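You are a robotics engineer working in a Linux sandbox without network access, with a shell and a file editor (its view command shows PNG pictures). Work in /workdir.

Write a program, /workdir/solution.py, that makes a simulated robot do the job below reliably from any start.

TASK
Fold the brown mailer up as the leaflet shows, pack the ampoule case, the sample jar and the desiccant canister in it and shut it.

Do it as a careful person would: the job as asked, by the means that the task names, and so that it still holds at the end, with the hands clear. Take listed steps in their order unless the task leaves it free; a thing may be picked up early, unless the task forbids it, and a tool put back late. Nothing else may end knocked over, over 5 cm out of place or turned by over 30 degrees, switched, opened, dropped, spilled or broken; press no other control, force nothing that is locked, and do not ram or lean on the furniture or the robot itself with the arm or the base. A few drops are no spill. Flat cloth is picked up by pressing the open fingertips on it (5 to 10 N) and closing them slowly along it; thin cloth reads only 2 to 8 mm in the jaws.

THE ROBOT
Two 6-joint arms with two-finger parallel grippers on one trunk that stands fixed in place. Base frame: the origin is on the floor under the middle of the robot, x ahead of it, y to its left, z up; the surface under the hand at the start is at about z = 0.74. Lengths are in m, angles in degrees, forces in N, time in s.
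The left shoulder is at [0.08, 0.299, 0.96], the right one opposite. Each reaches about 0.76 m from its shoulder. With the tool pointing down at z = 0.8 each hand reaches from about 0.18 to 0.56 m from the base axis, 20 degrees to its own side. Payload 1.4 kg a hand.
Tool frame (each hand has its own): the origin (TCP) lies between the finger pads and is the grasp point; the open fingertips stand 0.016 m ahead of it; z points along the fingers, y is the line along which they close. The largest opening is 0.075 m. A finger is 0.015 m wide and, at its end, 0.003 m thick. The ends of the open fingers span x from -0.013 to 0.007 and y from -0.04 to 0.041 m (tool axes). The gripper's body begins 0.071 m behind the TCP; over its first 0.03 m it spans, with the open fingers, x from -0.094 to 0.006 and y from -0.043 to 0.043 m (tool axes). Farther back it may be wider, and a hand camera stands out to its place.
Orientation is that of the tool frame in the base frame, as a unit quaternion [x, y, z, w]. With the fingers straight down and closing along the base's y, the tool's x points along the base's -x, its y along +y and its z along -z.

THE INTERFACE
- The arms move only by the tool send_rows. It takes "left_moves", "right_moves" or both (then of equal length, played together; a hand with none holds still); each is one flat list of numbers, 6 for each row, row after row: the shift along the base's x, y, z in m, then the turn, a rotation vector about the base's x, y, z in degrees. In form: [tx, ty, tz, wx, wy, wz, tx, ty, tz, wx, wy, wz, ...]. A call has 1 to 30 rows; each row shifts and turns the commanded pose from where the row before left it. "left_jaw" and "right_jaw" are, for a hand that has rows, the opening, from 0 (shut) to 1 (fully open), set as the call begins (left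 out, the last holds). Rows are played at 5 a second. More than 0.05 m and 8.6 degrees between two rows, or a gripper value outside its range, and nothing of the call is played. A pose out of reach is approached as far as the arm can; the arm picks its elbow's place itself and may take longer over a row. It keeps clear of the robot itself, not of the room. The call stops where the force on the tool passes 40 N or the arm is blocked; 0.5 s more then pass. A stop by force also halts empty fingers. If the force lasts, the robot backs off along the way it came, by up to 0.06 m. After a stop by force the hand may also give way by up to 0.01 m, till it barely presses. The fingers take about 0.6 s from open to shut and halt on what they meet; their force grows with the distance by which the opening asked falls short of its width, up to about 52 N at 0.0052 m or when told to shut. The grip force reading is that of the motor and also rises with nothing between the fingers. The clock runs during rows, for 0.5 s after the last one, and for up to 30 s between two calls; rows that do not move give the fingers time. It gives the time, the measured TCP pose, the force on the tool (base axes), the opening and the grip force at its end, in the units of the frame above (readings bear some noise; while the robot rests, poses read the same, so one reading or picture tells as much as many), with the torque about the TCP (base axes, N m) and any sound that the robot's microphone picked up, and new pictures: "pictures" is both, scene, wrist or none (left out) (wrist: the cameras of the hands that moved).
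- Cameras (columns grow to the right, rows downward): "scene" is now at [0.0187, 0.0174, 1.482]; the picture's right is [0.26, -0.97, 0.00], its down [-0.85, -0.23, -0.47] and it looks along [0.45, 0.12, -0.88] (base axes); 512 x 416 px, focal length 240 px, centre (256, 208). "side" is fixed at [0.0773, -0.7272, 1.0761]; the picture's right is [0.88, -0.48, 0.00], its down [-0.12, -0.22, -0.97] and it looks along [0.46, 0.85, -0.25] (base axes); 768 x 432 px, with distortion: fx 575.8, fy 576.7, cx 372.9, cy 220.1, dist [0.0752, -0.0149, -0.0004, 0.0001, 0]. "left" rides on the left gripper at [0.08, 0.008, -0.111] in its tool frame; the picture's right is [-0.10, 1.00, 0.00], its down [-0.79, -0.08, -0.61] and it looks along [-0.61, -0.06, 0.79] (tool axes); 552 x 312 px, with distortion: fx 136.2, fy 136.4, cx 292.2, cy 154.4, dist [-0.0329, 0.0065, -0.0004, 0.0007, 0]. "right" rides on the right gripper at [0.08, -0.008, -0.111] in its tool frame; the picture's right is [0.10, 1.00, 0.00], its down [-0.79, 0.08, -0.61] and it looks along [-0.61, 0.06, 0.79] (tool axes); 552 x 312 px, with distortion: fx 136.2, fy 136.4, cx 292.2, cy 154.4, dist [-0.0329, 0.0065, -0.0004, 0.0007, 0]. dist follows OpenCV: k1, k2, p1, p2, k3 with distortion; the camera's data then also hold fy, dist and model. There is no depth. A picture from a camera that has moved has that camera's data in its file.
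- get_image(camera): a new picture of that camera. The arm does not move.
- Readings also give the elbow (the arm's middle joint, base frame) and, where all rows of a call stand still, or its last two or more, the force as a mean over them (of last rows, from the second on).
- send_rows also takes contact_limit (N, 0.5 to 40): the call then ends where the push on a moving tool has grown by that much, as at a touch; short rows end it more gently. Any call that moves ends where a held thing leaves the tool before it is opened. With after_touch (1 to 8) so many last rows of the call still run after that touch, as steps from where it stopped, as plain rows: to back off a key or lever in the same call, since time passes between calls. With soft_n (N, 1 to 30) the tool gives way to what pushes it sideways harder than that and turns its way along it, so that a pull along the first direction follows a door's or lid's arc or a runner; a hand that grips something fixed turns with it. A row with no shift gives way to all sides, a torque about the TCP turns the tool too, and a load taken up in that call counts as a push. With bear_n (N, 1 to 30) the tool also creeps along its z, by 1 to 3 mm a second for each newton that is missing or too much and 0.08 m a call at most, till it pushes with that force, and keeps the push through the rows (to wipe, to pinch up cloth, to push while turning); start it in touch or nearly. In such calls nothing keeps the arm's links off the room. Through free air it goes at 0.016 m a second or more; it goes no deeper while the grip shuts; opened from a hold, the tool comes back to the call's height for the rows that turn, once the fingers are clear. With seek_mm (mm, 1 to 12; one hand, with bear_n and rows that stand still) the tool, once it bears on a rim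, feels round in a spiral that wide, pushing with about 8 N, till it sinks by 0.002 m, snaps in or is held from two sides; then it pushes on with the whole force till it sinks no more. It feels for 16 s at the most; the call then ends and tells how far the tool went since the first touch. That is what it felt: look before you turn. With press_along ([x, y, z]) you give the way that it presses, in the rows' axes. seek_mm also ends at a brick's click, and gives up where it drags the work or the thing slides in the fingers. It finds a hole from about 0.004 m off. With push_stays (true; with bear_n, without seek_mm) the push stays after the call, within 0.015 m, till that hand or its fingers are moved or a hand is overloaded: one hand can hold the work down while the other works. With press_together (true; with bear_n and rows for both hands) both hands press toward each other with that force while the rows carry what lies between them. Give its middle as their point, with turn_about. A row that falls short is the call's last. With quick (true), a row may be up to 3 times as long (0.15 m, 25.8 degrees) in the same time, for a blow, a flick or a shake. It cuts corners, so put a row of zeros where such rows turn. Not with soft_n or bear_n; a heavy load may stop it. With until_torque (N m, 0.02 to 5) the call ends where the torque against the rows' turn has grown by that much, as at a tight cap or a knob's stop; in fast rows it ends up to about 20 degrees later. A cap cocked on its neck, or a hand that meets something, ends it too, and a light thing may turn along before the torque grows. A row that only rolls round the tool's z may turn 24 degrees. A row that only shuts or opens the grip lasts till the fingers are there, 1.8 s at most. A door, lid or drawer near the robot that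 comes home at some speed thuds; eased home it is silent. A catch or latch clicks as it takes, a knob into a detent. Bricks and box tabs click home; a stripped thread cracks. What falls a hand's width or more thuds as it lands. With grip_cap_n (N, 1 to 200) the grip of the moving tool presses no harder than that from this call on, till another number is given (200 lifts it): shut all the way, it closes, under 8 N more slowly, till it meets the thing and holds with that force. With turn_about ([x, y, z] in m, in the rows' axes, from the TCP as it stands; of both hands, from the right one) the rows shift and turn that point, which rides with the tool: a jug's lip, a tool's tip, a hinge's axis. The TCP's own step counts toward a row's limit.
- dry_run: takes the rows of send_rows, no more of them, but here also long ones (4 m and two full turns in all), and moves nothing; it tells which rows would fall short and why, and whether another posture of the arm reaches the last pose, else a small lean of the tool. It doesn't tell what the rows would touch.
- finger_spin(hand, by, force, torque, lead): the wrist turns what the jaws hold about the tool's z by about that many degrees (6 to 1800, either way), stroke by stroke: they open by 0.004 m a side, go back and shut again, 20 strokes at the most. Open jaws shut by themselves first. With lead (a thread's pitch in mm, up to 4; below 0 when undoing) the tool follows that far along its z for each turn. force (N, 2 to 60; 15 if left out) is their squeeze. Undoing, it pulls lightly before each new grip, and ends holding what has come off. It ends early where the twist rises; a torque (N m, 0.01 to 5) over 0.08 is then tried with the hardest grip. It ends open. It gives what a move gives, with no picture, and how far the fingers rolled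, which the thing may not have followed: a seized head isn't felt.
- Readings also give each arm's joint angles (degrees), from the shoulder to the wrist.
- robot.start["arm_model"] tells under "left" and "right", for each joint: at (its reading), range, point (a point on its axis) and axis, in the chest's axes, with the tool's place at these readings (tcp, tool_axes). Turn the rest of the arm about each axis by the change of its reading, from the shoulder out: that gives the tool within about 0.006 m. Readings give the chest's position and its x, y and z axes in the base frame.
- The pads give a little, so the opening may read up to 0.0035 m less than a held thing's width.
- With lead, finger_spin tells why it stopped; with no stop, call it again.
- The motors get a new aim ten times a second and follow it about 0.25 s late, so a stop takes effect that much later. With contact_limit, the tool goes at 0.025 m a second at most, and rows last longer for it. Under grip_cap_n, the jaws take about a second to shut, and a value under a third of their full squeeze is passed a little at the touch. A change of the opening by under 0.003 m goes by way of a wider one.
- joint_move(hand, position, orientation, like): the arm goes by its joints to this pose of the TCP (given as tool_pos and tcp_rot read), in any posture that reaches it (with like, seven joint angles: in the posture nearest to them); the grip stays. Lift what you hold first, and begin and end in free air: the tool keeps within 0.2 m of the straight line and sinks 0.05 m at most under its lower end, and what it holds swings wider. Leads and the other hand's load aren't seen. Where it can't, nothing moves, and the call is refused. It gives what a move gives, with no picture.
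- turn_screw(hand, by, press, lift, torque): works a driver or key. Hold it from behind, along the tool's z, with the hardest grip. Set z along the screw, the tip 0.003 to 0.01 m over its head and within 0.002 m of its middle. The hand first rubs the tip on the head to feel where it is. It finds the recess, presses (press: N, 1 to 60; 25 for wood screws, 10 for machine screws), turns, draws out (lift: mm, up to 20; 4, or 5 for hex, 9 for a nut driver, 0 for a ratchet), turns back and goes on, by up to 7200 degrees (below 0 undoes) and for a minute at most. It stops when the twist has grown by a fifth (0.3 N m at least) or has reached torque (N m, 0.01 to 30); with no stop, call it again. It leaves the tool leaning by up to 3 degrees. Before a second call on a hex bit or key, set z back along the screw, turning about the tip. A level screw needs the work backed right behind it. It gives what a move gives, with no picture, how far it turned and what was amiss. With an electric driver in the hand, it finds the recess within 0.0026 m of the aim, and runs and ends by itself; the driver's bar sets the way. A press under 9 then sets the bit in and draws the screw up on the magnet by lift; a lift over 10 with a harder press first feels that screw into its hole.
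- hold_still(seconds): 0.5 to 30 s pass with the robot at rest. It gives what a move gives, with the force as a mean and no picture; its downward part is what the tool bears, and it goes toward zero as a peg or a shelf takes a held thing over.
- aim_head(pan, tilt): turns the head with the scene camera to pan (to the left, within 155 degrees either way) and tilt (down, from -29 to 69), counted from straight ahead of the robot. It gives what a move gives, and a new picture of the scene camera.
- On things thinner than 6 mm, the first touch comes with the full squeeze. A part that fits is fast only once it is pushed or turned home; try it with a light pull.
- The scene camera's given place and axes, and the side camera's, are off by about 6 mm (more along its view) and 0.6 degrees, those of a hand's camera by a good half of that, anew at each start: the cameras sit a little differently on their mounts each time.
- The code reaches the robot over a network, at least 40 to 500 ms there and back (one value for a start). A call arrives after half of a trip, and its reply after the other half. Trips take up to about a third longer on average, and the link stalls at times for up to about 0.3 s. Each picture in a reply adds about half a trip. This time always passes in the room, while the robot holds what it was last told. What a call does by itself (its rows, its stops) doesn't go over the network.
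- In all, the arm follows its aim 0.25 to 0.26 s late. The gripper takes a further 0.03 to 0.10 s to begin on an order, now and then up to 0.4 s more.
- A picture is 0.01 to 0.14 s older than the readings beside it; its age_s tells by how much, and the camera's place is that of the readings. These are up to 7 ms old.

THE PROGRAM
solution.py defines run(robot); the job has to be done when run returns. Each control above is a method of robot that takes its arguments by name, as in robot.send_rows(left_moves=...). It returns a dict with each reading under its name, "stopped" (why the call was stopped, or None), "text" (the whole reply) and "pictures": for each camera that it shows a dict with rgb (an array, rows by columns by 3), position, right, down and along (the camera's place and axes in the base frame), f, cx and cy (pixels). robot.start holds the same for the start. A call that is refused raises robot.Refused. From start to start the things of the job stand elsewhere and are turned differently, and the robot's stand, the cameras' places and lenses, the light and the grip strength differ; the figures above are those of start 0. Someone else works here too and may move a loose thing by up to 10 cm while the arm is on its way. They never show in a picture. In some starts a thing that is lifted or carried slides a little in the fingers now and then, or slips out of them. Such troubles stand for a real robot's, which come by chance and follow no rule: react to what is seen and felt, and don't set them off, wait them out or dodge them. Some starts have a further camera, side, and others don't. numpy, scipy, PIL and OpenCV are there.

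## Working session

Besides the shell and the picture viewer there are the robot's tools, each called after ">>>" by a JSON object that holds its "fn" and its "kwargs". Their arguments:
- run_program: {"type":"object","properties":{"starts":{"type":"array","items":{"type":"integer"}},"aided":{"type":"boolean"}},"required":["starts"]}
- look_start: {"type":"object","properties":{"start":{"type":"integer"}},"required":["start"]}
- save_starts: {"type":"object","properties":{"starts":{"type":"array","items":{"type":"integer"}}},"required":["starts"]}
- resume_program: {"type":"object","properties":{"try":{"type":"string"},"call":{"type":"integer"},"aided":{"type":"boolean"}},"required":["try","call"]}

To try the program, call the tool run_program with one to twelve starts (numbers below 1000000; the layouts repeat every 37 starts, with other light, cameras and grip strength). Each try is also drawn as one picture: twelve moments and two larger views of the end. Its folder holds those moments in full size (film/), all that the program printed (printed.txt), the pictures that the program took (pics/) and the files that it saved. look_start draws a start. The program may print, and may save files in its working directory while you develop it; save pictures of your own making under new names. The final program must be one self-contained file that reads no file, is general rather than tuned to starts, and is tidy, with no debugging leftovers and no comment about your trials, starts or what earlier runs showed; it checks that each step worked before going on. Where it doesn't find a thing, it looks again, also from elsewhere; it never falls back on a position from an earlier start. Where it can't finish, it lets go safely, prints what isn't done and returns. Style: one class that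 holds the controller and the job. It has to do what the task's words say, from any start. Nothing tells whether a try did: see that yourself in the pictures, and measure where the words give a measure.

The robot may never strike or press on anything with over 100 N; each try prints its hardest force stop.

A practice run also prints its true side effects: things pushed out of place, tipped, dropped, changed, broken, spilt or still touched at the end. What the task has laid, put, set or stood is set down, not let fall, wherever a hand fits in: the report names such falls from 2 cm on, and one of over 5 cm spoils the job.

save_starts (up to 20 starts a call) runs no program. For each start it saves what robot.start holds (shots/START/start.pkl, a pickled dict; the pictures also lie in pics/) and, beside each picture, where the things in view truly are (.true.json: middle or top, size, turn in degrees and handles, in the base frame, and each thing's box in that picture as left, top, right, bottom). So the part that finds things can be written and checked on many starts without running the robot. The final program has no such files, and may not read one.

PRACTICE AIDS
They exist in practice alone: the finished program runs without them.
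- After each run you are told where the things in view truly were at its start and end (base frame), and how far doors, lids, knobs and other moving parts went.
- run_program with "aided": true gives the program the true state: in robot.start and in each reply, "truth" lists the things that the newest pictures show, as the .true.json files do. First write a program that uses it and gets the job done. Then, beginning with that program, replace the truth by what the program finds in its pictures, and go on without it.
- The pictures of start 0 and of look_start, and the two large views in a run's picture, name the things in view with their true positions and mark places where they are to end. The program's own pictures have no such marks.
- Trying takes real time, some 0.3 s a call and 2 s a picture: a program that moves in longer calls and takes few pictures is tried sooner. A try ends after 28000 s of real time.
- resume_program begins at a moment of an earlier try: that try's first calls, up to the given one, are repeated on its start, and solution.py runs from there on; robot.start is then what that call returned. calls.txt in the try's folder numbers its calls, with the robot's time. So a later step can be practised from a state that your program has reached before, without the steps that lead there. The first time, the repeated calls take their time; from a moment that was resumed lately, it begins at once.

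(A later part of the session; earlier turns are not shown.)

```bash
cd /workdir && cat core.py
```

```text
"""Fold a roll-end mailer, pack it and shut it.  Lengths are in mm, angles in degrees, forces in N."""
import re

import cv2
import numpy as np
from scipy.ndimage import gaussian_filter, map_coordinates
from scipy.spatial.transform import Rotation

inv, norm = np.linalg.inv, np.linalg.norm

# ---------------------------------------------------------------- geometry


def rot(vector):
    return cv2.Rodrigues(np.radians(np.asarray(vector, float)))[0]


def rotvec(matrix):
    return Rotation.from_matrix(matrix[:3, :3]).as_rotvec(degrees=True)


def pose(position=(0, 0, 0), matrix=np.eye(3)):
    out = np.eye(4)
    out[:3, :3], out[:3, 3] = matrix, position
    return out


def nudge(six):
    return pose(six[:3], rot(six[3:]))


def about(point, vector):
    matrix = rot(vector)
    return pose(point - matrix @ point, matrix)


def apply(frame, points):
    return np.asarray(points, float) @ frame[:3, :3].T + frame[:3, 3]


def blend(a, b, t):
    return pose(a[:3, 3] + t * (b[:3, 3] - a[:3, 3]), rot(t * rotvec(b @ inv(a))) @ a[:3, :3])


def wrap(angle):
    return (angle + 180) % 360 - 180


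def cosd(angle):
    return np.cos(np.radians(angle))


def sind(angle):
    return np.sin(np.radians(angle))


def atand(y, x):
    return np.degrees(np.arctan2(y, x))


def attitude(heading, pitch=0, lean=0):
    """Hand whose camera looks along heading; pitch swings its tip ahead, lean swings it to the left."""
    return rot((0, 0, heading)) @ rot((lean, 0, 0)) @ rot((0, 180 - pitch, 0))


def project(picture, points):
    """Pixels of points given in the camera's frame."""
    depth = np.maximum(points[..., 2], 1e-3)
    a, b = points[..., 0] / depth, points[..., 1] / depth
    if 'dist' in picture:
        k1, k2, p1, p2, k3 = picture['dist']
        r = np.minimum(a * a + b * b, 8)
        s = 1 + r * (k1 + r * (k2 + r * k3))
        a, b = a * s + 2 * p1 * a * b + p2 * (r + 2 * a * a), b * s + p1 * (r + 2 * b * b) + 2 * p2 * a * b
    return np.stack([picture['f'] * a + picture['cx'], picture.get('fy', picture['f']) * b + picture['cy']], -1)


def sample(image, pixels, outside=np.nan):
    return map_coordinates(image, [pixels[..., 1], pixels[..., 0]], order=1, cval=outside)


# ---------------------------------------------------------------- the arms

HANDS = ('left', 'right')
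SIDE, OTHER = {'left': 1, 'right': -1}, {'left': 'right', 'right': 'left'}
TABLE = 740.0
TIP = pose((1, -0.7, 16))                                     # middle of the fingertips in the tool frame
UPPER, FORE, FORE_BEND = 264.0, np.hypot(245, 60), atand(60, 245)
STIFFNESS = np.radians([80, 70, 80, 16, 16, 10]) * 1000       # N mm per degree
FRICTION = np.array([0.3, 0.72, 0.52, 0.48, 0.52, 0.45])      # degrees by which each joint trails
FLEX = 0.09                                                   # give of the links, as a share of the joints'
LOWEST, HIGHEST = np.array([-148, -88, 2, -88, 2, -118]), np.array([173, 118, 175, 88, 178, 118])
# A finger's outline as its camera sees it: height along the tool, thickness, slanted edge.
FINGER = np.array([[12, 6, 0, -6, -12, -20, -28, -36, -44],
                   [3.22, 4.19, 5.25, 6.31, 7.55, 10.74, 14.08, 17.43, 20.77],
                   [-7.28, -12.69, -17.86, -21.71, -25.56, -30.65, -35.86, -41.87, -47.39]]).T
# Points on the outline of the shut fingers, from their tips.
SHUT = np.array([(x, s * np.interp(-z, -FINGER[:, 0], FINGER[:, 1]), z - 16) for z in range(16, -45, -2) for s in (1, -1)
                 for x in (5, np.interp(-z, -FINGER[:, 0], FINGER[:, 2]) - 1)])


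def forward(hand, angles):
    """Tool pose, and a point on and the direction of each joint's axis."""
    s = SIDE[hand]
    points = np.array([[60, 300 * s, 920], [80, 300 * s, 960], [80, 300 * s, 1224], [325, 300 * s, 1284],
                       [399, 300 * s, 1284], [399, 300 * s, 1284]], float)
    axes = np.array([[0, 0, -s], [0, 1, 0], [0, 1, 0], [0, 1, 0], [0, 0, s], [-s, 0, 0]], float)
    frame = np.eye(4)
    for i, angle in enumerate(angles - np.array([0, 0, 90, 0, 90, 0])):
        step = about(points[i], axes[i] * angle)
        points[i], axes[i] = apply(frame, points[i]), frame[:3, :3] @ axes[i]
        frame = frame @ step
    return frame @ pose((565.4, 300 * s, 1240), rot((0, 90, 0))), points, axes


def inverse(hand, tool):
    """Joint angles for a tool pose, and how much reach is left."""
    s, x, z = SIDE[hand], tool[:3, 0], tool[:3, 2]
    wrist = tool[:3, 3] - 166.4 * z - 44 * x - (60, 300 * s, 960)
    azimuth = atand(wrist[1], wrist[0])
    out, across = np.array([cosd(azimuth), sind(azimuth), 0]), np.array([-sind(azimuth), cosd(azimuth), 0])
    link = z - across * (z @ across)
    link /= norm(link)
    down = np.cross(across, link)
    r, h = (wrist - 74 * link) @ out - 20, (wrist - 74 * link)[2]
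    span = min(np.hypot(r, h), UPPER + FORE - 1e-3)
    rise = atand(h, r) + np.degrees(np.arccos(np.clip((UPPER ** 2 + span ** 2 - FORE ** 2) / (2 * UPPER * span), -1, 1)))
    q2 = 90 - rise
    q3 = 90 + FORE_BEND - q2 - atand(h - UPPER * sind(rise), r - UPPER * cosd(rise))
    q4 = wrap(90 - atand(link[2], link @ out) - q2 - q3)
    q5 = 90 + s * np.degrees(np.arcsin(z @ across))
    q6 = -s * atand(np.cross(down, x) @ z, down @ x)
    return np.array([-s * azimuth, q2, q3, q4, q5, q6]), UPPER + FORE - np.hypot(r, h)


# ---------------------------------------------------------------- the mailer
# Its frame: origin under the middle of the floor, u along its length, v toward the lid, z up.

CARD = 3.0
SPRING = 1.15                                                 # N mm that each mm of a crease bears


def make_panels():
    """name: (parent, point on its crease, crease direction, anticlockwise outline) in the flat blank."""
    def both(half):
        return half + [(-u, v) for u, v in half[::-1] if u]

    panels = {'floor': (None, None, None, both([(93.3, -54), (93.3, 54)])),
              'front': ('floor', (0, -54), (-1, 0), both([(0, -101.5), (7, -104.4), (10, -111.3), (90, -111.3), (90, -54)])),
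              'back': ('floor', (0, 54), (1, 0), both([(90, 54), (90, 112.2)])),
              'lid': ('back', (0, 112.2), (1, 0), both([(82, 112.2), (82, 216.8)])),
              'tuck': ('lid', (0, 216.8), (1, 0), both([(77, 216.8), (77, 250), (72, 262.5), (59, 268)]))}
    ear = [(90, 56.5), (135, 57), (138, 60), (138, 94), (118, 108.5), (90, 109.5)]
    wing = [(82, 113), (96, 118), (110, 130), (121, 146), (130, 165), (130, 193), (82, 209)]
    inner = [(158, -51), (213.5, -48.5), (213.5, -38), (216.5, -36), (216.5, -20), (213.5, -18)]
    for hand, s in (('left', -1), ('right', 1)):
        for name, parent, outline in (
                ('front ear', 'front', [(u, -v) for u, v in ear[:1] + ear[:0:-1]]), ('back ear', 'back', ear),
                ('wing', 'lid', wing), ('outer', 'floor', [(93.3, -56), (151.3, -54.5), (151.3, 54.5), (93.3, 56)]),
                ('rim', hand + ' outer', [(151.3, -51.5), (158, -51), (158, 51), (151.3, 51.5)]),
                ('inner', hand + ' rim', inner + [(u, -v) for u, v in inner[::-1]])):
            panels[hand + ' ' + name] = (parent, (s * outline[0][0], 0), (0, -s), [(s * u, v) for u, v in outline[::s]])
    return panels


PANELS = make_panels()
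NAMES = list(PANELS)


def radius_of(name, points):
    """How far points of the flat blank lie from a panel's crease."""
    _, point, (a, b), _ = PANELS[name]
    return (np.asarray(points) - point) @ (-b, a)


LENGTH = {name: np.ptp(np.array(outline)[abs(radius_of(name, outline)) < 0.1] @ axis)
          for name, (parent, _, axis, outline) in PANELS.items() if parent}


def make_blank():
    """A map of which panel lies where, points along the panels' edges, and which creases carry which panel."""
    chart = np.full((800, 900), -1, np.int16)
    edges, carried = [], np.eye(len(NAMES), dtype=bool)
    for k, (parent, _, _, outline) in enumerate(PANELS.values()):
        outline = np.array(outline, float)
        cv2.fillPoly(chart, [np.round((outline + (225, 120)) * 2).astype(np.int32)], k)
        if parent:
            carried[k] |= carried[NAMES.index(parent)]
        for a, b in zip(outline, np.roll(outline, -1, 0)):
            length = norm(b - a)
            along = (b - a) / length
            edges += [[k, *(a + t * along), along[1], -along[0]]
                      for t in np.linspace(2.5, length - 2.5, max(int(length / 5), 1)) if length > 6]
    return chart, np.array(edges), carried


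CHART, EDGES, CARRIED = make_blank()


def panel_frames(box, angles):
    """Where each panel's part of the flat blank has gone."""
    frames = [box]
    for (parent, point, axis, _), angle in zip(list(PANELS.values())[1:], angles):
        frames.append(frames[NAMES.index(parent)] @ about(np.r_[point, CARD / 2], np.r_[axis, 0] * angle))
    return np.array(frames)


def panel_at(points):
    """The number of the panel at each of these points of the flat blank, or -1."""
    cell = np.clip(np.round((points[..., :2] + (225, 120)) * 2), 0, (899, 799)).astype(int)
    return CHART[cell[..., 1], cell[..., 0]]


def hinge_at(point, outward, rising=(0, 0, 1)):
    """A frame on a crease: x runs out along the unfolded panel, y the way it is folded."""
    return pose(point, np.array([outward, rising, np.cross(outward, rising)], float).T)


def around(hinge, angle, radius, matrix, back=0, push=0, grip=0):
    """A waypoint behind a panel at that angle, pushing it on, and toward its crease with grip."""
    frame = hinge @ pose(matrix=rot((0, 0, angle)))
    return apply(frame, (radius, -back, 0)), matrix, frame[:3, :3] @ (-grip, push, 0)


def first_hit(frames, eye, points):
    """For rays from the eye through points: where they first meet card, as a share of the way to the point."""
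    best = np.full(len(points), np.inf)
    for k, frame in enumerate(inv(frames)):
        a, ray = apply(frame, eye), (points - eye) @ frame[:3, :3].T
        t = (CARD / 2 - a[2]) / np.where(abs(ray[:, 2]) < 1e-6, 1e-6, ray[:, 2])
        best = np.where((panel_at(a + t[:, None] * ray) == k) & (t > 0), np.minimum(best, t), best)
    return best


# ---------------------------------------------------------------- what is estimated
# Per arm: joint offsets, base, tool and camera mount; the head camera; one picture's own error; the mailer.

ARM = {'left': slice(0, 24), 'right': slice(24, 48)}
HEAD, SHOT, BOX, CREASES = slice(48, 54), slice(54, 60), slice(60, 63), slice(63, 62 + len(NAMES))
ARM_MEAN = [0, 0.5, 0.8, 0, 0, 0] + [0, 0, 0, 0, -0.9, 0] + [0, 0, -2, 0, 0, 0] + [0] * 6
ARM_SPREAD = [0.4, 0.5, 0.5, 2, 1.6, 1.6] + [10, 3, 3, 0.4, 0.4, 0.4] + [1, 1, 1, 0.3, 0.3, 1] + [2.5, 2.5, 5] + [0.25] * 3
SHOT_SPREAD = [0.7] * 3 + [0.2] * 3


class Setback(Exception):
    """A step did not work."""


class Packer:
    def __init__(self, robot):
        self.robot, self.now = robot, robot.start
        self.x = np.r_[ARM_MEAN, ARM_MEAN, np.zeros(CREASES.stop - 48)]
        self.cov = np.diag(np.r_[ARM_SPREAD, ARM_SPREAD, [5] * 3, [0.5] * 3, SHOT_SPREAD, 8, 8, 2,
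                                 [0.3] * (len(NAMES) - 1)] ** 2)
        self.mount = {h: inv(self.read(h)) @ self.stated(self.now['pictures'][h]) for h in HANDS}
        self.sent, self.aim, self.angles, self.slack = {}, {}, {}, {}
        self.touch = {hand: np.zeros(3) for hand in HANDS}
        for hand in HANDS:
            self.restart(hand)

    # ------------------------------------------------------------ readings and estimates

    def read(self, hand):
        return pose(1000 * np.array(self.now[hand + '_tool_pos']),
                    Rotation.from_quat(self.now[hand + '_tcp_rot']).as_matrix())

    def gap(self, hand):
        return 1000 * self.now[hand + '_finger_gap']

    @staticmethod
    def stated(picture):
        axes = np.array([picture[k] for k in ('right', 'down', 'along')]).T
        return pose(1000 * np.array(picture['position']), Rotation.from_matrix(axes).as_matrix())

    def arm_errors(self, hand, x):
        e, base = x[ARM[hand]], np.array([60, 300 * SIDE[hand], 920])
        return e[:6], pose(e[6:9]) @ about(base, e[9:12]), nudge(e[12:18]), nudge(e[18:])

    def tool(self, hand, angles, x):
        offsets, base, tool, _ = self.arm_errors(hand, x)
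        return base @ forward(hand, angles + offsets)[0] @ tool

    def tip(self, hand):
        """Where the fingertips really are."""
        return self.tool(hand, inverse(hand, self.read(hand))[0] - FLEX * self.strain(hand), self.x) @ TIP

    def strain(self, hand):
        """How far a load holds each joint back from its command."""
        return inverse(hand, self.sent[hand])[0] - self.slack[hand] - inverse(hand, self.read(hand))[0]

    def levers(self, hand, angles):
        tool, points, axes = forward(hand, angles)
        return np.cross(axes, apply(tool @ TIP, self.touch[hand]) - points)

    def effort(self, hand):
        """The force with which the fingertips push, in the mailer's frame."""
        levers = self.levers(hand, inverse(hand, self.read(hand))[0]) / (STIFFNESS * FRICTION)[:, None]
        return np.linalg.lstsq(levers, self.strain(hand) / FRICTION, rcond=None)[0] @ self.box()[:3, :3]

    def where(self, hand, frame=np.eye(4)):
        """The fingertips in a frame that is given in the mailer's."""
        return (inv(self.box() @ frame) @ self.tip(hand))[:3, 3]

    def motor_angles(self, hand, tip):
        offsets, base, tool, _ = self.arm_errors(hand, self.x)
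        angles, reach = inverse(hand, inv(base) @ tip @ inv(tool @ TIP))
        return angles - offsets, reach

    def box(self, x=None):
        px, py, yaw = (self.x if x is None else x)[BOX]
        return pose((px, py, TABLE), rot((0, 0, yaw)))

    def crease(self, name):
        return self.x[CREASES.start + NAMES.index(name) - 1]

    def assume(self, part, mean, spread):
        """Forget what was known of a part of the estimate and start it anew."""
        if isinstance(part, str):
            part = slice(CREASES.start + NAMES.index(part) - 1, CREASES.start + NAMES.index(part))
        self.x[part] = mean
        self.cov[part, :] = self.cov[:, part] = 0
        self.cov[part, part] = np.diag(np.broadcast_to(np.square(spread), self.x[part].shape))

    def loosen(self, shift, turn):
        """The mailer may have moved by about so much."""
        self.cov[BOX, BOX] += np.diag([shift, shift, turn]) ** 2

    # ------------------------------------------------------------ seeing

    def shoot(self, camera):
        """A picture, with the joint readings that go with it."""
        picture = self.now['pictures'].get(camera) or self.robot.get_image(camera=camera)['pictures'][camera]
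        rgb = picture['rgb'].astype(np.float32)
        return dict(picture, name=camera, brown=gaussian_filter(rgb[..., 0] - rgb[..., 1], 0.6),
                    light=gaussian_filter(rgb.mean(2), 0.6),
                    angles=inverse(camera, self.read(camera))[0] if camera in HANDS else None)

    def camera(self, picture, x=None):
< truncated lines 339-354 >
...e_motion(picture, camera, points, along, outward):
        """Pixels of edge points, the edge's normals there, and how a twist moves them along these."""
        back = inv(camera)
        pixels, *moved = [project(picture, apply(back, points + 0.1 * d)) for d in (0, along, outward, *np.eye(3))]
        tangent, out, *shifts = 10 * (np.array(moved) - pixels)
        normal = tangent[:, ::-1] * (1, -1) / (norm(tangent, axis=1)[:, None] + 1e-9)
        normal *= np.sign((normal * out).sum(1))[:, None]
        gain = (np.array(shifts) * normal).sum(2).T
        return pixels, normal, gain, np.c_[gain, np.cross(points, gain)]

    def card_edges(self, picture, x):
        """The mailer's outline as the picture should show it."""
        camera, frames = self.camera(picture, x), panel_frames(self.box(x), x[CREASES])
        eye, panel = camera[:3, 3], EDGES[:, 0].astype(int)
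        u, v, up, origin = frames[panel][:, :3].transpose(2, 0, 1)
        middle = origin + EDGES[:, 1:2] * u + EDGES[:, 2:3] * v + CARD / 2 * up
        outward = EDGES[:, 3:4] * u + EDGES[:, 4:5] * v
        hidden_cut = ((eye - middle) * outward).sum(1) < 0
        points = middle + up * (CARD / 2 * hidden_cut * np.sign(((eye - middle) * up).sum(1)))[:, None]
        pixels, normal, gain, motion = self.edge_motion(picture, camera, points, np.cross(up, outward), outward)
        pixel = gain / ((gain * gain).sum(1)[:, None] + 1e-9)
        seen = (apply(inv(camera), points)[:, 2] > 30) & np.isfinite(sample(picture['light'], pixels))
        keep = np.flatnonzero(seen)
        behind, beside, within = (first_hit(frames, eye, middle[keep] + k * pixel[keep]) for k in (1.5, 4, -2))
        keep = keep[np.isinf(behind) & np.isinf(beside) & np.isfinite(within)]
        parts = (ARM[picture['name']] if picture['name'] in HANDS else HEAD, SHOT)
        twists = self.twists(self.box, x, BOX) - self.twists(lambda y: self.camera(picture, y), x, parts)
        jacobian = motion[keep] @ twists
        for k, (_, point, axis, _) in enumerate(list(PANELS.values())[1:], 1):
            spin = np.radians(frames[k][:3, :2] @ axis)
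            twist = np.r_[np.cross(apply(frames[k], (*point, CARD / 2)), spin), spin]
            jacobian[:, CREASES.start + k - 1] = motion[keep] @ twist * CARRIED[panel[keep], k]
        return pixels[keep], normal[keep], jacobian, panel[keep]

    def finger_edges(self, picture, x):
        """The open fingers' outline as their own camera should show it."""
        hand, half = picture['name'], self.gap(picture['name']) / 2
        z, thick, slant = FINGER.T
        lines = []
        for s in (1, -1):
            for line, out in ((np.c_[6 + 0 * z, s * (half + thick), z], s), (np.c_[slant, s * half + 0 * z, z], -s)):
                lines += [(p, line[-1] - line[0], (0, out, 0)) for p in line]
            lines += [((5, s * (half + 0.8), 16), (0, 1, 0), (0, 0, 1))] * 4
        points, along, outward = np.array(lines, float).transpose(1, 0, 2)

        def mount(y):
            return self.mount[hand] @ nudge(y[ARM[hand]][18:])

        pixels, normal, _, motion = self.edge_motion(picture, mount(x), points + (0, -0.7, 0), along, outward)
        return pixels, normal, -motion @ self.twists(mount, x, np.r_[ARM[hand]][18:]), np.zeros(len(pixels), int)

    @staticmethod
    def edge_offsets(image, light, pixels, normal, reach):
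        """How far out along each normal the image falls most steeply; nan where no edge shows."""
        steps = np.arange(-reach.max() - 1.5, reach.max() + 1.51, 0.25)
        line = pixels[:, None] + steps[None, :, None] * normal[:, None]
        profile, steps = sample(image, line), steps[6:-6]
        fall = np.nan_to_num(profile[:, :-12] - profile[:, 12:])
        if light is not None:
            shade = sample(light, line, 0)
            fall[np.minimum(shade[:, :-12], shade[:, 12:]) < 0.4 * np.nanmedian(shade[:, 0])] = 0
        best = (fall * np.exp(-0.5 * (steps / reach[:, None]) ** 2) * (abs(steps) <= reach[:, None])).argmax(1)
        peak = fall[np.arange(len(best)), best]
        weight = np.clip(fall - 0.6 * peak[:, None], 0, None) * (abs(np.arange(len(steps)) - best[:, None]) < 8)
        return np.where(peak > 12, (weight * steps).sum(1) / (weight.sum(1) + 1e-9), np.nan)

    def fit(self, picture, edges, image, light=None, noise=1.0):
        """Refine the estimate until the edges lie where the picture has them; gives their last offsets."""
        self.assume(SHOT, 0, SHOT_SPREAD)
        prior, x = inv(self.cov), self.x.copy()
        for share in (1, 0.7, 0.45, 0.3, 0.15, 0.05):
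            pixels, normal, jacobian, panel = edges(picture, x)
            if len(pixels) < 10:
                return np.zeros(0), np.zeros(0, int)
            spread = np.sqrt(((jacobian @ self.cov) * jacobian).sum(1))
            reach = np.clip(2 + 2.5 * share * np.minimum(spread, 10), 2.5, None)
            offsets = self.edge_offsets(image, light, pixels, normal, reach)
            found = np.isfinite(offsets)
            a, b, scale = jacobian[found], offsets[found], reach[found] / 4
            step = np.zeros(len(x))
            for width in (3, 2, 1, 1, 1):
                weight = 1 / (1 + ((b - a @ step) / (width * scale)) ** 2) / noise ** 2
                information = prior + a.T @ (a * weight[:, None])
                step = np.linalg.solve(information, a.T @ (weight * b) - prior @ (x - self.x))
            x += step
        self.x, self.cov = x, inv(information)
        self.cov = (self.cov + self.cov.T) / 2
        return offsets - jacobian @ step, panel

    def fit_card(self, picture):
        return self.fit(picture, self.card_edges, picture['brown'], picture['light'])

    def fit_fingers(self, picture):
        return self.fit(picture, self.finger_edges, -picture['light'], noise=0.5)

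    # ------------------------------------------------------------ moving

    def restart(self, hand):
        """Take the hand's present place as the one it was sent to."""
        self.sent[hand] = self.read(hand)
        self.angles[hand], self.slack[hand] = inverse(hand, self.sent[hand])[0], np.zeros(6)
        self.aim[hand] = (self.tip(hand), np.zeros(3))

    def at(self, point, matrix, force=(0, 0, 0)):
        """A waypoint given in the mailer's frame: fingertips there, pushing with that force."""
        box = self.box()
        return box @ pose(point, matrix), box[:3, :3] @ force

    def command(self, hand, tip, force):
        """The pose to send so that the soft, sticky joints bring the fingertips there and push with that force."""
        angles = self.motor_angles(hand, tip)[0]
        angles = angles + (1 + FLEX) * self.levers(hand, angles) @ force / STIFFNESS
        self.slack[hand] = np.clip(self.slack[hand] + 3 * (angles - self.angles[hand]), -FRICTION, FRICTION)
        self.angles[hand] = angles
        return forward(hand, angles + self.slack[hand])[0]

    def route(self, hand, waypoints, step):
        """The waypoints with enough others between them for one row each."""
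        path, (a, pull) = [], self.aim[hand]
        for b, push in waypoints:
            count = int(max(norm(b[:3, 3] - a[:3, 3]) / step, norm(rotvec(b @ inv(a))) / 6.5, norm(push - pull) / 5) + 0.99)
            path += [(blend(a, b, t), pull + t * (push - pull)) for t in np.linspace(0, 1, max(count, 1) + 1)[1:]]
            a, pull = b, push
        return path

    def plan_rows(self, routes, rest, braced):
        """The rows for these routes, each with the number of its waypoint; a braced hand pushes against the other."""
        rows = []
        for i in range(max(map(len, routes.values())) + rest):
            goals = {}
            for hand, route in routes.items():
                self.aim[hand] = route[min(i, len(route) - 1)]
                goals[hand] = self.command(hand, *self.aim[hand])
                if braced:
                    tip, press = self.aim[braced]
                    goals[braced] = self.command(braced, tip, press - self.aim[hand][1] * (0.5, 0.5, 0))
            steps = {h: np.r_[(goal - self.sent[h])[:3, 3] / 1000, rotvec(goal @ inv(self.sent[h]))]
                     for h, goal in goals.items()}
            parts = 1 + int(max(max(norm(s[:3]) / 0.049, norm(s[3:]) / 8.5) for s in steps.values()))
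            rows += parts * [(i, {h: s / parts for h, s in steps.items()})]
            self.sent.update(goals)
        return rows

    def move(self, paths, step=35, jaws=None, rest=0, braced=None, pictures='none', again=2, **options):
        """Take one or both hands through their waypoints; gives why they stopped early, or None."""
        routes = {hand: self.route(hand, waypoints, step) for hand, waypoints in paths.items()}
        rows = self.plan_rows(routes, rest, braced)
        for first in range(0, len(rows), 30):
            call = {h + '_moves': [float(v) for _, row in rows[first:first + 30] for v in row[h]] for h in rows[0][1]}
            call.update({h + '_jaw': gap / 75 for h, gap in (jaws or {}).items()}, **options)
            self.now = self.robot.send_rows(pictures=pictures if first + 30 >= len(rows) else 'none', **call)
            reason = self.now['stopped']
            if reason:
                holding = {h: [(tip, 0.9 * push)] for h, (tip, push) in self.aim.items() if h not in paths and push.any()}
                for hand in HANDS:
                    self.restart(hand)
                if holding and again:
                    self.move(holding, again=0)
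                row = re.search(r'row (\d+)', reason)
                if again and row and ('left the tool' in reason or any(f'({h} hand)' in reason for h in holding)):
                    done = rows[min(first + int(row[1]) - 1, len(rows) - 1)][0]
                    rest_of = {h: route[min(done, len(route) - 1):] for h, route in routes.items()}
                    return self.move(rest_of, step, jaws, rest, braced, pictures, again - 1, **options)
                return reason
            if 'out of reach' in self.now['text']:
                for hand in paths:
                    self.restart(hand)
                return 'out of reach'
        return None

    def go(self, hand, waypoints, step=35, jaw=None, **options):
        return self.move({hand: [self.at(*w) for w in waypoints]}, step, None if jaw is None else {hand: jaw}, **options)

    def reaches(self, hand, tip, spare=12):
        angles, reach = self.motor_angles(hand, tip)
        ends = apply(tip, [(0, 0, 0), (88, 0, -137), (-95, 0, -100), (-45, 0, -200)])
        return (reach > spare and (angles > LOWEST + 4).all() and (angles < HIGHEST - 4).all()
                and ((ends[:, 0] > 215) | (ends[:, 2] > 875)).all())

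    def travel(self, hand, tip, jaw=None, **options):
        """Go there by the joints, so that the wrist turns the way that it can."""
        a, b = self.motor_angles(hand, self.aim[hand][0])[0], self.motor_angles(hand, tip)[0]
        shares = np.linspace(0, 1, int(abs(b - a).max() / 25) + 2)[1:]
        path = [self.tool(hand, a + t * (b - a), self.x) @ TIP for t in shares]
        for t, way in zip(shares, path):
            way[:3, 3] = blend(self.aim[hand][0], tip, t)[:3, 3]
        return self.move({hand: [(way, np.zeros(3)) for way in path]}, 45, None if jaw is None else {hand: jaw}, **options)

    # ------------------------------------------------------------ folding

    def frame(self, name, **changes):
        """A panel's frame in the mailer's, with some creases at other angles than now."""
        return panel_frames(np.eye(4), [changes.get(n, self.crease(n)) for n in NAMES[1:]])[NAMES.index(name)]

    @staticmethod
    def standoff(name, spot, matrix):
        """How far behind a spot of a panel the tips of shut fingers are when the fingers touch it."""
        outline = SHUT @ matrix.T
        over = panel_at(outline + (*spot[:2], 0)) == NAMES.index(name)
        over[:4] = True
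        return outline[over, 2].max()

    def behind(self, name, angle, spot, matrix, push=0):
        """A waypoint with the shut fingers at that spot of a panel's outside, when it is folded by that angle."""
        frame = self.frame(name, **{name: angle})
        return apply(frame, (*spot, -self.standoff(name, spot, frame[:3, :3].T @ matrix))), matrix, push * frame[:3, 2]

    def felt(self, hand, name, angle):
        """The angle, near the given one, at which a panel lies against the fingers, and the spot that they touch."""
        for _ in range(4):
            tip = inv(self.box() @ self.frame(name, **{name: angle})) @ self.tip(hand)
            angle += atand(tip[2, 3] + self.standoff(name, tip[:2, 3], tip[:3, :3]), radius_of(name, tip[:2, 3]))
        return angle, tip[:2, 3]

    def bend(self, hand, name, angle, goal, spot, matrix, stride=25, extra=0):
        """Push a panel round its crease in strides, each with the force that the last one showed to be needed."""
        needed = SPRING * LENGTH[name] / radius_of(name, spot)
        for _ in range(int((goal - angle) / stride) + 5):
            aim = min(angle + stride, goal + 2)
            self.go(hand, [self.behind(name, a, spot, matrix, needed + extra) for a in np.linspace(angle, aim, 4)[1:]],
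                    step=15, braced=OTHER[hand])
            angle, reached = self.felt(hand, name, aim)
            push = self.effort(hand) @ self.frame(name, **{name: angle})[:3, 2]
            extra = np.clip(push - needed, -1.5, 12)
            self.note('bend', int(aim), int(angle), reached.astype(int), push)
            if angle > goal - 3:
                break
        return angle

    def polar(self, hand, hinge, back=0):
        """Angle and radius round a crease of the card that the fingertips stand so far behind."""
        x, y, _ = self.where(hand, hinge)
        radius = np.sqrt(max(x * x + y * y - back * back, 1))
        return (atand(y, x) + atand(back, radius) + 90) % 360 - 90, radius

    def swing(self, hand, hinge, radius, goal, matrix, length, back=4, grip=0, stride=22, slip=14, extra=0):
        """Push a panel round its crease in strides, each with the force that the last one showed to be needed."""
        def needed(angle):
            return SPRING * length * min(angle / 12, 1) / radius

        angle = self.polar(hand, hinge, back)[0]
        for _ in range(int((goal - angle) / stride) + 5):
            aim = min(angle + stride, goal + 2)
            self.go(hand, [around(hinge, a, radius, matrix, back, needed(a) + extra, grip)
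                           for a in np.linspace(max(angle, 0), aim, 4)[1:]], step=15, braced=OTHER[hand])
            angle, reached = self.polar(hand, hinge, back)
            extra = np.clip(self.effort(hand) @ hinge[:3, :3] @ (-sind(angle), cosd(angle), 0) - needed(angle), -1.5, 12)
            self.note('swing', hand, aim, angle, reached, extra, needed(angle))
            if abs(reached - radius) > slip:
                return False
            if angle > goal - 3:
                return True
        return False
```

```bash
cd /workdir && cat steps.py
```

```text
from dev import *
def lift(P,h,hinge,r,R,top,push,grip):
    hinge=hinge@pose((3,-1.5,0)); out=lambda d,z,f=0,dn=0:(apply(hinge,(r+d,z,0)),R,hinge[:3,:3]@(-f,-dn,0))
    for k in range(4):
        P.go(h,[out(7,14),out(6,4),out(6,0,0,1.5),out(2,0,0,1.5),out(-1,0,2,2),out(-1,0,grip,2)],jaw=0,step=10,tag='push',braced=OTHER[h])
        P.go(h,[out(-1,1,grip,0)]+[around(hinge,a*top,r-1,R,0,push*min(1,a*3),grip) for a in (.12,.3,.55,.8,1)],braced=OTHER[h],tag='lift')
        a,rr=P.polar(h,hinge); P.say('   ',a,rr-r); ok=abs(rr-r)<12
        P.go(h,[around(hinge,a,rr,R,0,0,grip/2),around(hinge,a*.7,r-1,R,0,0,grip/2),around(hinge,a*.4,r-1,R,0,0,3),around(hinge,a*.3,r+2,R),out(12,25)] if ok else [around(hinge,a,r+13,R),out(12,30)],tag='off',braced=OTHER[h])
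        if ok or P.mock: return
def press(P,h,p,R,f=18,z=3):
    z+=3*abs(R[2,1])+7*abs(R[2,0]); P.go(h,[((*p,40),R),((*p,12),R),((*p,z),R),((*p,z),R,(0,0,-f))],step=25,jaw=0)
def release(P,h,to=[],d=30):
    t=inv(P.box())@P.aim[h][0]; P.go(h,[(t[:3,3],t[:3,:3]),(t[:3,3]+(0,0,d) if t[2,2]<-.8 else t[:3,3]-d*t[:3,2],t[:3,:3])]+to)
def hop(P,h,p,R,z=None,jaw=None,**o):
    """up to z, over by the joints, down"""
    t=P.aim[h][0]; g=P.at(p,R)[0]
    if z is None: return P.travel(h,g,jaw,**o)
    up=lambda m:pose((m[0,3],m[1,3],max(m[2,3],TABLE+z)),m[:3,:3])
    if t[2,3]<TABLE+z-1: P.move({h:[(up(t),np.zeros(3))]},45)
    P.travel(h,up(g),jaw,**(o if p[2]>=z else {}))
    if p[2]<z: P.go(h,[(p,R)],45,**o)
def park(P,h,z=170,**o):
    g=inv(P.box())@pose((290,SIDE[h]*310,TABLE+z),attitude(-SIDE[h]*50)); hop(P,h,g[:3,3],g[:3,:3],z,**o)
def carry(P,goal,h):
    end=P.box(np.r_[np.zeros(60),goal])
    for _ in range(4):
        box=P.box(); 
        if norm((end-box)[:3,3])<12 and abs(wrap(goal[2]-P.x[62]))<4: return
        best=[]; th=P.crease('front')
        for h in [h]:
            for u in (-35,35,-62,62):
                for hd in (0,180):
                    for pitch in (0,25):
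                        g=pose(apply(P.frame('front'),(u,-90,1.5)),rot((90-th,0,0))@attitude(hd,pitch))
                        ok=[P.reaches(h,blend(box,end,t)@g) and P.reaches(h,blend(box,end,t)@g@pose((0,0,-50)),20) for t in np.linspace(0,1,11)]+[False]
                        best.append((ok.index(False)-1,-len(best),h,g))
        n,_,h,g=max(best); P.say('carry',n,h,g[:3,3])
        above=g@pose((0,0,-45)); hop(P,h,above[:3,3],above[:3,:3],82,jaw=30)
        P.go(h,[(g[:3,3],g[:3,:3])],15); P.go(h,[(g[:3,3],g[:3,:3])],jaw=0,rest=2,tag='grasp')
        if not P.mock and P.gap(h)<.3: raise Setback('empty')
        rel=inv(P.tip(h))@box
        P.move({h:[(blend(box,end,t/10)@g,np.zeros(3)) for t in range(1,n+1)]},20,tag='carry')
        b=P.tip(h)@rel; P.x[BOX]=b[0,3],b[1,3],atand(b[1,0],b[0,0]); P.loosen(3,2); P.say('  box',P.x[BOX])
        P.move({h:[P.aim[h]]},jaws={h:30},rest=2); release(P,h,d=45)
def ear(P,h,which,goal=160):
    s=-SIDE[h]; t=1 if which=='back' else -1; name=h+' '+which+' ear'; spot=(123*s,79*t); R=attitude(90+35*s,25,30*s) if which=='front' else attitude(90,25,52*s)
    far=112 if t>0 else -110
    P.go(h,[((175*s,0,60),R)]*(t>0)+[((165*s,far,45),R)],jaw=0); P.go(h,[((140*s,far,24),R),((116*s,far,18),R)],20,tag='beside')
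    P.go(h,[((118*s,85*t,20),R,(0,-t,0)),P.behind(name,0,spot,R,1.5)],20,tag='round')
    a=P.bend(h,name,0,goal,spot,R,stride=40)
    P.now=P.robot.hold_still(seconds=6)
    P.go(h,[P.behind(name,b,spot,R,max(0,(b-90)/35)) for b in(130,105,80,65)],15,tag='back'); p=P.behind(name,65,spot,R)[0]
    P.go(h,[(p+(40*s,0,20),R)],25)
    P.assume(name,0.58*a,6)
def ears(P,h):
    s=-SIDE[h]; o=OTHER[h]; R=attitude(90,22,-s*15)
    hop(P,h,(175*s,-90,80),attitude(90+35*s,25,30*s),80,jaw=0)
    hop(P,o,(-42*s,0,70),R,100,jaw=0); press(P,o,(-42*s,0),R,17)
    ear(P,h,'front'); ear(P,h,'back')
def roll_pose(P,h,phi,rho=38,v=0,pitch=12,outer=90,slack=0):
    s=-SIDE[h]; ch={h+' outer':outer,h+' rim':phi/2,h+' inner':phi/2}
    Fi,Fo=P.frame(h+' inner',**ch),P.frame(h+' outer',**ch)
    pi,po=apply(Fi,(s*(158+rho),v,0)),apply(Fo,(s*(151.3-rho),v,0))
    lean=min(atand(pi[2]-po[2],s*(po[0]-pi[0])),55); R=attitude(90,pitch,s*lean); y=np.array([-s*cosd(lean),0,sind(lean)])
    gap=min(norm(pi-po)+slack,75)
    return (pi-y*gap/2,R,3.2*(Fi[:3,2]+(Fo[:3,2] if gap<75 else 0))),gap
def grip_pose(P,o,angle=None):
    s=-SIDE[o]; th=P.crease('front') if angle is None else angle
    return pose(apply(P.frame('front',front=th),(50*s,-88,1.5)),attitude(90+90*s,22,-(90-th)*s))
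def clamp(P,o,f=12):
    g=grip_pose(P,o); a=g@pose((0,0,-45)); hop(P,o,a[:3,3],a[:3,:3],100,jaw=34)
    P.go(o,[(g[:3,3],g[:3,:3])],15); P.go(o,[(g[:3,3],g[:3,:3])],jaw=0,rest=1)
    g=grip_pose(P,o,91); P.go(o,[(g[:3,3],g[:3,:3]),(g[:3,3],g[:3,:3],(0,0,-f))],10,tag='clamp'); P.assume('front',90,2)
def unclamp(P,o):
    g=grip_pose(P,o); P.go(o,[(g[:3,3],g[:3,:3])]); P.go(o,[(g[:3,3],g[:3,:3])],jaw=30,rest=1); P.go(o,[(g[:3,3]+(0,0,50),g[:3,:3])])
def side(P,h,f=12):
    s=-SIDE[h]; o=OTHER[h]; L=attitude(90,0,58*s)
    hop(P,h,(235*s,-20,50),L,90,jaw=0)
    clamp(P,o); g=grip_pose(P,o,91); up=pose((0,0,30))@about(np.array([0,-54,0]),(18,0,0))@g
    P.go(o,[(g[:3,3],g[:3,:3]),(up[:3,3],up[:3,:3])],15,tag='raise'); P.snap(half=(160,110))
    H=hinge_at((93.3*s,0,1.5),(s,0,0))
    P.go(h,[((228*s,-20,11),L),((202*s,-20,10),L)],step=15,tag='under')
    P.go(o,[(g[:3,3],g[:3,:3]),(g[:3,3],g[:3,:3],(0,0,-f))],15,tag='set')
    P.go(h,[around(H,a,r,L,4,1.2) for a,r in((12,107),(25,103),(45,97),(65,93))],step=25,tag='up',braced=o)
    P.go(h,[around(H,a,r,L,4,1.4) for a,r in((80,92),(95,92))],step=25,tag='up',braced=o); P.snap(h)
    P.go(h,[around(H,70,92,L,4,.5),around(H,40,96,L,4),around(H,30,140,L)],tag='off')
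    square(P,h); P.save('s1')
    roll(P,h)
def roll(P,h):
    o=OTHER[h]; w,g=roll_pose(P,h,0,outer=35)
    P.go(h,[(w[0]+(-20*SIDE[h],0,10),w[1])],jaw=75,rest=1)
    P.go(h,[w[:2]]+[roll_pose(P,h,0,outer=a)[0] for a in(60,75,90)],step=15,tag='roll0',braced=o)
    P.go(h,[roll_pose(P,h,a)[0] for a in(20,40,60)],step=15,tag='roll60',braced=o); P.snap(h)
    for phi in(80,100,120,135,150,165,180):
        w,g=roll_pose(P,h,phi); P.go(h,[w],jaw=g,step=10,tag='roll%d'%phi,braced=o)
        if phi in(100,150): P.snap(h)
    P.go(h,[w],jaw=0,rest=3,tag='squeeze'); P.snap(h); return w
def walls(P):
    h='right' if abs(wrap(P.x[62]))>90 else 'left'; o=OTHER[h]; g=-SIDE[h]; U=30*g
    A=lambda lean,pitch=0:attitude(90+90*g,pitch,g*lean); Rr=A(55); Rl=A(-52)
    release(P,h,[((U,280,50),A(0))])
    P.go(o,[((U,-72,70),A(-25))]); press(P,o,(U,-72),A(-25),20)
    HF=hinge_at((U,-54,1.5),(0,-1,0)); HB=hinge_at((U,54,1.5),(0,1,0)); H0=hinge_at((U,-54,1.5),(0,1,0))
    lift(P,h,hinge_at((U,112.2,1.5),(0,1,0)),155.8,A(0),50,1.2,9)
    under=[((U,284,14),Rr),((U,272,5),Rr),((U,250,6),Rr)]
    P.go(h,under,step=15)
    P.go(h,[around(H0,a,r,Rr,4,.7) for a,r in((6,301),(15,294),(25,284),(35,277),(45,273),(55,270),(66,268),(75,268))],step=35,tag='up')
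    P.go(h,[around(H0,a,r,Rr,4,0) for a,r in((55,272),(40,280),(26,292),(16,305),(10,340))],step=45)
    release(P,o,[((U,-130,40),Rl)]); P.note('front set')
    P.go(h,[((U,270,80),A(45)),((U,50,70),A(45))]); press(P,h,(U,16),A(45))
    P.go(o,[((U,-122,14),Rl),((U,-112,6),Rl),around(HF,18,46,Rl,4)],step=15,tag='under')
    a=P.bend(o,'front',15,130,(U,-103),Rl); crush(P,o,'front',(U,-105),Rl,15)
    P.go(o,[P.behind('front',b,(U,-100),Rl,max(0,(b-85)/14)) for b in(130,110,90,75)]+[((U,-85,80),Rl)],braced=h,tag='back')
    release(P,h,[((U,200,70),Rr),((U,290,60),Rr)]); P.assume('front',86,4)
    R=A(-3); P.go(o,[((U,-60,90),A(-20)),((U,-22,75),R)]); press(P,o,(U,-22),R,15)
    P.go(h,under,step=15)
    P.go(h,[around(HB,a,r,Rr,4,1) for a,r in((8,195),(20,195),(35,197),(50,200),(65,200),(80,200),(92,198))],step=40,tag='up')
    P.go(h,[around(HB,a,r,Rr,4,0) for a,r in((75,198),(55,198),(35,198))]+[((U,228,60),Rr),((U,200,25),Rr),((U,150,14),Rr),((U,110,14),Rr),((U,98,18),Rr)],step=35,tag='in')
    a=P.bend(h,'back',25,130,(U,106),Rr); crush(P,h,'back',(U,108),Rr,30,26)
    P.go(h,[P.behind('back',b,(U,100),Rr,max(0,(b-85)/10)) for b in(130,110,90,70)]+[((U,110,25),Rr),((U,250,30),Rr),((U,290,60),Rr)],braced=o,tag='back')
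    release(P,o,d=80); P.assume('back',91,5); P.assume('lid',-46,8); P.assume('front',94,3); [P.assume(a+b,-44,5) for a in HANDS for b in(' front ear',' back ear')]; P.cheat()
def square(P,h):
    s=-SIDE[h]; R=attitude(90,0,55*s); spot=(80*s,92)
    P.go(h,[((225*s,60,60),R),((190*s,95,30),R),P.behind('back',50,spot,R)]+[P.behind('back',a,spot,R,f) for a,f in((70,0),(85,2),(95,4),(85,1),(70,0))]+[((100*s,85,30),R),((190*s,95,30),R),((235*s,60,60),R)],25,tag='back in')
def look(P,show=False):
    for h in HANDS: hop(P,h,(-170*SIDE[h],0,130),attitude(90-60*SIDE[h],10,0),110,pictures='both' if h=='right' else 'none')
    P.loosen(3,2); P.see('right','left','scene',show=show); P.cheat(box=norm(truth_of(P.robot.truth)[0][:3]-P.x[BOX])>4) if not P.mock else 0
def W(m,f=(0,0,0)): return (m[:3,3],m[:3,:3],f)
def tilt(P,h,top=80):
    s=-SIDE[h]; th=P.crease('front')
    G=lambda a:pose(apply(P.frame('front',front=a),(15*s,-86,1.5)),rot((90-a,0,0))@attitude(90+90*s,-22))
    g=G(th); a=pose((0,-8,45))@g; hop(P,h,a[:3,3],a[:3,:3],100,jaw=34)
    P.go(h,[W(g)],15); P.go(h,[W(g)],jaw=0,rest=1,tag='grasp')
    g=G(85); T=lambda a:about(np.array([93.3*s,0,1.5]),(0,s*a,0))@g
    P.go(h,[W(g)]+[W(T(a)) for a in np.linspace(0,top,6)[1:4]],20,tag='tilt')
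    P.go(h,[W(T(a)) for a in np.linspace(0,top,6)[4:]],20,tag='tilt'); P.snap(half=(200,140),at=(0,0,100))
    P.now=P.robot.hold_still(seconds=4)
    P.go(h,[W(T(a)) for a in np.linspace(top,0,6)[1:]],20,tag='down')
    P.go(h,[W(g)],jaw=30,rest=1); P.go(h,[W(pose((0,0,60))@g)],tag='off')
def roll_pose(P,h,phi,rho=40,v=0,pitch=15,outer=90):
    s=-SIDE[h]; ch={h+' outer':outer,h+' rim':min(phi*.85,90),h+' inner':phi-min(phi*.85,90)}
    Fi=P.frame(h+' inner',**ch); pi=apply(Fi,(s*(158+rho),v,0))
    lean=min(35,(180-phi)/2); R=attitude(90,pitch,s*lean); y=np.array([-s*cosd(lean),0,sind(lean)])
    gap=min((94.8-s*pi[0])/cosd(lean),75) if phi>70 else 75
    return (pi-y*gap/2,R,3*(Fi[:3,2]+((-s,0,0) if gap<75 else np.zeros(3)))),gap
def roll(P,h,o=None):
    s=-SIDE[h]; a0=P.crease(h+' outer'); H=hinge_at((93.3*s,0,1.5),(s,0,0)); L=attitude(90,15,28*s)
    p=around(H,a0-14,118,L,4); hop(P,h,p[0]+(15*s,0,30),L,110,jaw=0)
    P.go(h,[(p[0]+(15*s,0,0),L),p]+[around(H,a,r,L,4,1.3) for a,r in((a0,110),(65,104),(80,104),(90,104))],step=25,tag='up',braced=o)
    w,g=roll_pose(P,h,0); y=w[1][:,1]*np.sign(w[1][2,1])
    for gap in(20,45,75): P.go(h,[(w[0]+y*(75-gap-3)/2,w[1],w[2]/2)],jaw=gap,step=15,braced=o)
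    P.go(h,[roll_pose(P,h,a)[0] for a in(20,40,60)],step=15,tag='roll60',braced=o); P.snap(h)
    for phi in(80,100,120,135,150,165,180):
        w,g=roll_pose(P,h,phi); P.go(h,[w],jaw=g,step=10,tag='roll%d'%phi,braced=o)
        if phi in(100,150): P.snap(h)
    P.go(h,[w],jaw=0,rest=3,tag='squeeze'); P.snap(h); return w
def square(P,h):
    s=-SIDE[h]; name=h+' back ear'; th=P.crease('back')
    G=lambda a:pose(apply(P.frame(name,**{'back':a,name:91}),(120*s,86,1.5)),rot((a-90,0,0))@attitude(90,28))
    g=G(th); a=g@pose((0,0,-45)); hop(P,h,a[:3,3],a[:3,:3],100,jaw=36)
    P.go(h,[W(g)],15); P.go(h,[W(g)],jaw=0,rest=1,tag='ear')
    P.go(h,[W(G(a),(0,-1,-f)) for a,f in((85,2),(94,5))],15,tag='square',rest=3,braced=OTHER[h]); g=G(90)
    P.go(h,[W(g)],15); P.go(h,[W(g)],jaw=24,rest=1); P.go(h,[W(g@pose((0,0,-50)))],tag='off'); P.assume('back',85,2)
def seat(P,h,f=22):
    s=-SIDE[h]; o=OTHER[h]; R=attitude(90-90*s,35); p=np.array([88.5*s,33,0]); G=attitude(90,38)
    P.go(h,[((90*s,-3,18),attitude(90,15))],jaw=15,rest=1); P.go(h,[((90*s,-14,18),G)],10); P.go(h,[((90*s,-14,18),G)],jaw=0,rest=2,grip_cap_n=8,tag='regrip')
    unclamp(P,o); hop(P,o,(20*s,25,95),R,95,jaw=0)
    P.go(o,[(p+(-8*s,0,80),R),(p+(0,0,70),R)],15,tag='over'); P.snap(o)
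    for k in(5,10,16,f): P.go(o,[(p+(0,0,65),R,(0,0,-k))],15,tag='seat',rest=2)
    P.snap(h); P.go(h,[((90*s,-14,18),G)],jaw=0,rest=3,grip_cap_n=200,tag='hard')
    P.go(o,[(p+(0,0,65),R),(p+(-30*s,0,90),R)],tag='up')
    P.go(h,[((90*s,-14,18),G)],jaw=34,rest=3,tag='let'); P.snap(h)
def crush(P,h,name,spot,R,t,f=22):
    P.go(h,[P.behind(name,a,spot,R,k) for a,k in((140,10),(147,f))],step=15,braced=OTHER[h],tag='crush')
    for _ in range(t//15): P.now=P.robot.hold_still(seconds=15); P.note('held',*P.felt(h,name,147))
def pin(P,o,f=17):
    s=-SIDE[o]; A=lambda lean:attitude(90+90*s,9,-s*lean); P.cheat()
    top=lambda w,a,r=21:apply(P.frame(o+' '+w+' ear',**{w:a}),((90+r)*s,109*(1 if w=='back' else -1),1.5))
    tb,tf=P.crease('back'),P.crease('front'); b1=top('back',88); gap=min(75,b1[1]-top('front',tf)[1]-3)
    def way(p,lean,gap,F=(0,0,0)):
        R=A(lean); y=R[:,1]*np.sign(R[1,1]); return (p-y*(gap+3)/2,R,F)
    b0=top('back',tb); w=way(b0+(0,0,25),-7,gap); hop(P,o,*w[:2],100,jaw=gap)
    P.touch[o]=np.array([0,np.sign(A(0)[1,1])*(gap+3)/2,0])
    P.go(o,[way(b0+(0,0,8),-7,gap),way(b0,-7,gap),way(b0,-7,gap,(0,0,-8))],10,tag='land')
    P.go(o,[way(top('back',a),-7,gap,(0,-1,-8)) for a in np.linspace(tb,88,4)[1:]],10,tag='back')
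    P.touch[o]=np.zeros(3)
    lean=atand(top('front',tf)[2]-b1[2],gap)
    P.go(o,[way(b1,-lean,gap,(0,0,-f))],10,tag='both')
    end=b1[1]-top('front',90)[1]-3
    for t in(.5,1): P.go(o,[way(b1,-lean*(1-t),gap+t*(end-gap),(0,0,-f))],jaw=gap+t*(end-gap),rest=1,tag='close')
def roll2(P,h,o=None,rho=12):
    s=-SIDE[h]; a0=P.crease(h+' outer'); H=hinge_at((93.3*s,0,1.5),(s,0,0)); L=attitude(90,15,28*s)
    p=around(H,a0-14,118,L,4); hop(P,h,p[0]+(15*s,0,30),L,110,jaw=0)
    P.go(h,[(p[0]+(15*s,0,0),L),p]+[around(H,a,r,L,4,1.3) for a,r in((a0,110),(65,108),(80,108),(90,108))],step=25,tag='up',braced=o)
    def on(rim,inner,rho,lean,f):
        F=P.frame(h+' inner',**{h+' outer':90,h+' rim':rim,h+' inner':inner}); return apply(F,(s*(158+rho),0,-1.5*cosd(rim+inner+lean))),attitude(90,15,s*lean),f*F[:3,2]
    P.go(h,[on(a,12,44,l,2.4) for a,l in((10,35),(30,35),(50,30))],step=15,tag='50',braced=o)
    P.go(h,[on(58,10,30,15,3),on(62,8,rho,14,5)],step=10,tag='slide',braced=o); P.snap(h)
    for a,f in((75,7),(88,8),(100,9),(105,13)): P.go(h,[on(a,10,rho,14,f)],step=10,tag='rim%d'%a,braced=o)
    P.snap(h); P.now=P.robot.hold_still(seconds=5)
    P.go(h,[on(80,6,rho,14,3),on(55,3,rho,14,0),((92*s,0,88),attitude(90,15,20*s))],step=10,tag='off'); P.save('r1')
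    w,g=roll_pose(P,h,55); P.go(h,[(w[0]+(0,0,25),w[1])],jaw=75,rest=1); P.go(h,[w],step=15,tag='roll55')
    for phi in(80,100,120,135,150,165,180):
        w,g=roll_pose(P,h,phi); P.go(h,[w],jaw=min(75,g+3),step=10,tag='roll%d'%phi,braced=o)
        if phi in(120,): P.snap(h)
    P.go(h,[w],jaw=0,rest=3,tag='squeeze'); P.snap(h); return w
def both_ears(P,o,f=15,cap=3):
    s=-SIDE[o]; R=attitude(90,35); p=lambda z:(88.5*s,10,z)
    hop(P,o,(88.5*s,-8,80),R,100,jaw=40)
    P.go(o,[((88.5*s,2,40),R),(p(14),R)],20,tag='deep'); P.go(o,[(p(13),R)],jaw=12,rest=1)
    P.go(o,[(p(7),R),(p(7),R,(0,0,-4))],5,tag='floor'); P.go(o,[(p(7),R,(0,0,-4))],jaw=0,rest=6,grip_cap_n=cap,tag='light')
    P.go(o,[(p(7),R,(0,0,-f))],10,tag='press')
def push_front(P,h,f=5):
    s=-SIDE[h]; R=attitude(90+30*s,30,20*s); spot=(60*s,-100); a=P.crease('front')
    hop(P,h,(110*s,-110,80),R,100,jaw=0)
    P.go(h,[P.behind('front',a-25,spot,R),P.behind('front',a,spot,R,1),P.behind('front',91,spot,R,f)],15,rest=2,tag='front',braced=OTHER[h])
    P.go(h,[P.behind('front',85,spot,R),P.behind('front',60,spot,R),((110*s,-110,80),R)],20,tag='off')
def push_back(P,h,f=5):
    s=-SIDE[h]; name=h+' back ear'; th=P.crease('back')
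    G=lambda a:pose(apply(P.frame(name,**{'back':a,name:91}),(120*s,86,1.5)),rot((a-90,0,0))@attitude(90,20,12*s))
    g=G(th); a=g@pose((0,0,-45)); hop(P,h,a[:3,3],a[:3,:3],100,jaw=36)
    P.go(h,[W(g)],15); P.go(h,[W(g)],jaw=0,rest=1,tag='ear')
    P.go(h,[W(G(a),(0,-k*.8,-k*.6)) for a,k in((85,f/2),(91,f))],15,tag='square',rest=3,braced=OTHER[h]); g=G(90)
    P.go(h,[W(g)],15); P.go(h,[W(g)],jaw=24,rest=1); P.go(h,[W(g@pose((0,0,-50)))],tag='off')
def ear(P,h,which,goal=158):
    s=-SIDE[h]; t=1 if which=='back' else -1; name=h+' '+which+' ear'; spot=(123*s,79*t); a=P.crease(name)
    if t<0:
        R=attitude(90+20*s,25,6*s); p=P.behind(name,a-25,spot,R)[0]
        hop(P,h,p+(0,-10,60),R,80,jaw=0); P.go(h,[(p,R)],20,tag='beside')
        a=P.bend(h,name,a,20,spot,R,stride=33); R=attitude(90+35*s,25,30*s)
    else:
        R=attitude(90,25,52*s)
        P.go(h,[((175*s,0,60),R),((165*s,112,45),R)],jaw=0); P.go(h,[((140*s,112,24),R),((116*s,112,18),R)],20,tag='beside')
        P.go(h,[((118*s,85,20),R,(0,-1,0)),P.behind(name,0,spot,R,1.5)],20,tag='round'); a=0
    a=P.bend(h,name,a,goal,spot,R,stride=40)
    P.now=P.robot.hold_still(seconds=6)
    P.go(h,[P.behind(name,b,spot,R,max(0,(b-90)/35)) for b in(130,105,80,65)],15,tag='back'); p=P.behind(name,65,spot,R)[0]
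    P.go(h,[(p+(40*s,0,20),R)],25)
    P.assume(name,0.58*a,6)
def ears(P,h):
    s=-SIDE[h]; o=OTHER[h]; R=attitude(90,22,-s*15)
    hop(P,h,(175*s,-90,80),attitude(90+20*s,25,6*s),80,jaw=0)
    hop(P,o,(-42*s,0,70),R,100,jaw=0); P.go(o,[((-42*s,-5,14),R),((-42*s,-29,13),R)],20)
    P.go(o,[((-42*s,-29,6),R),((-42*s,-29,6),R,(0,0,-17))],10,tag='hold'); P.cheat()
    ear(P,h,'front'); P.cheat(); ear(P,h,'back')
def unpress(P,o):
    t=inv(P.box())@P.aim[o][0]; p,R=t[:3,3],t[:3,:3]; P.go(o,[(p,R),(p+(0,0,8),R),(p+(0,25,15),R),(p+(0,25,95),R)])
```

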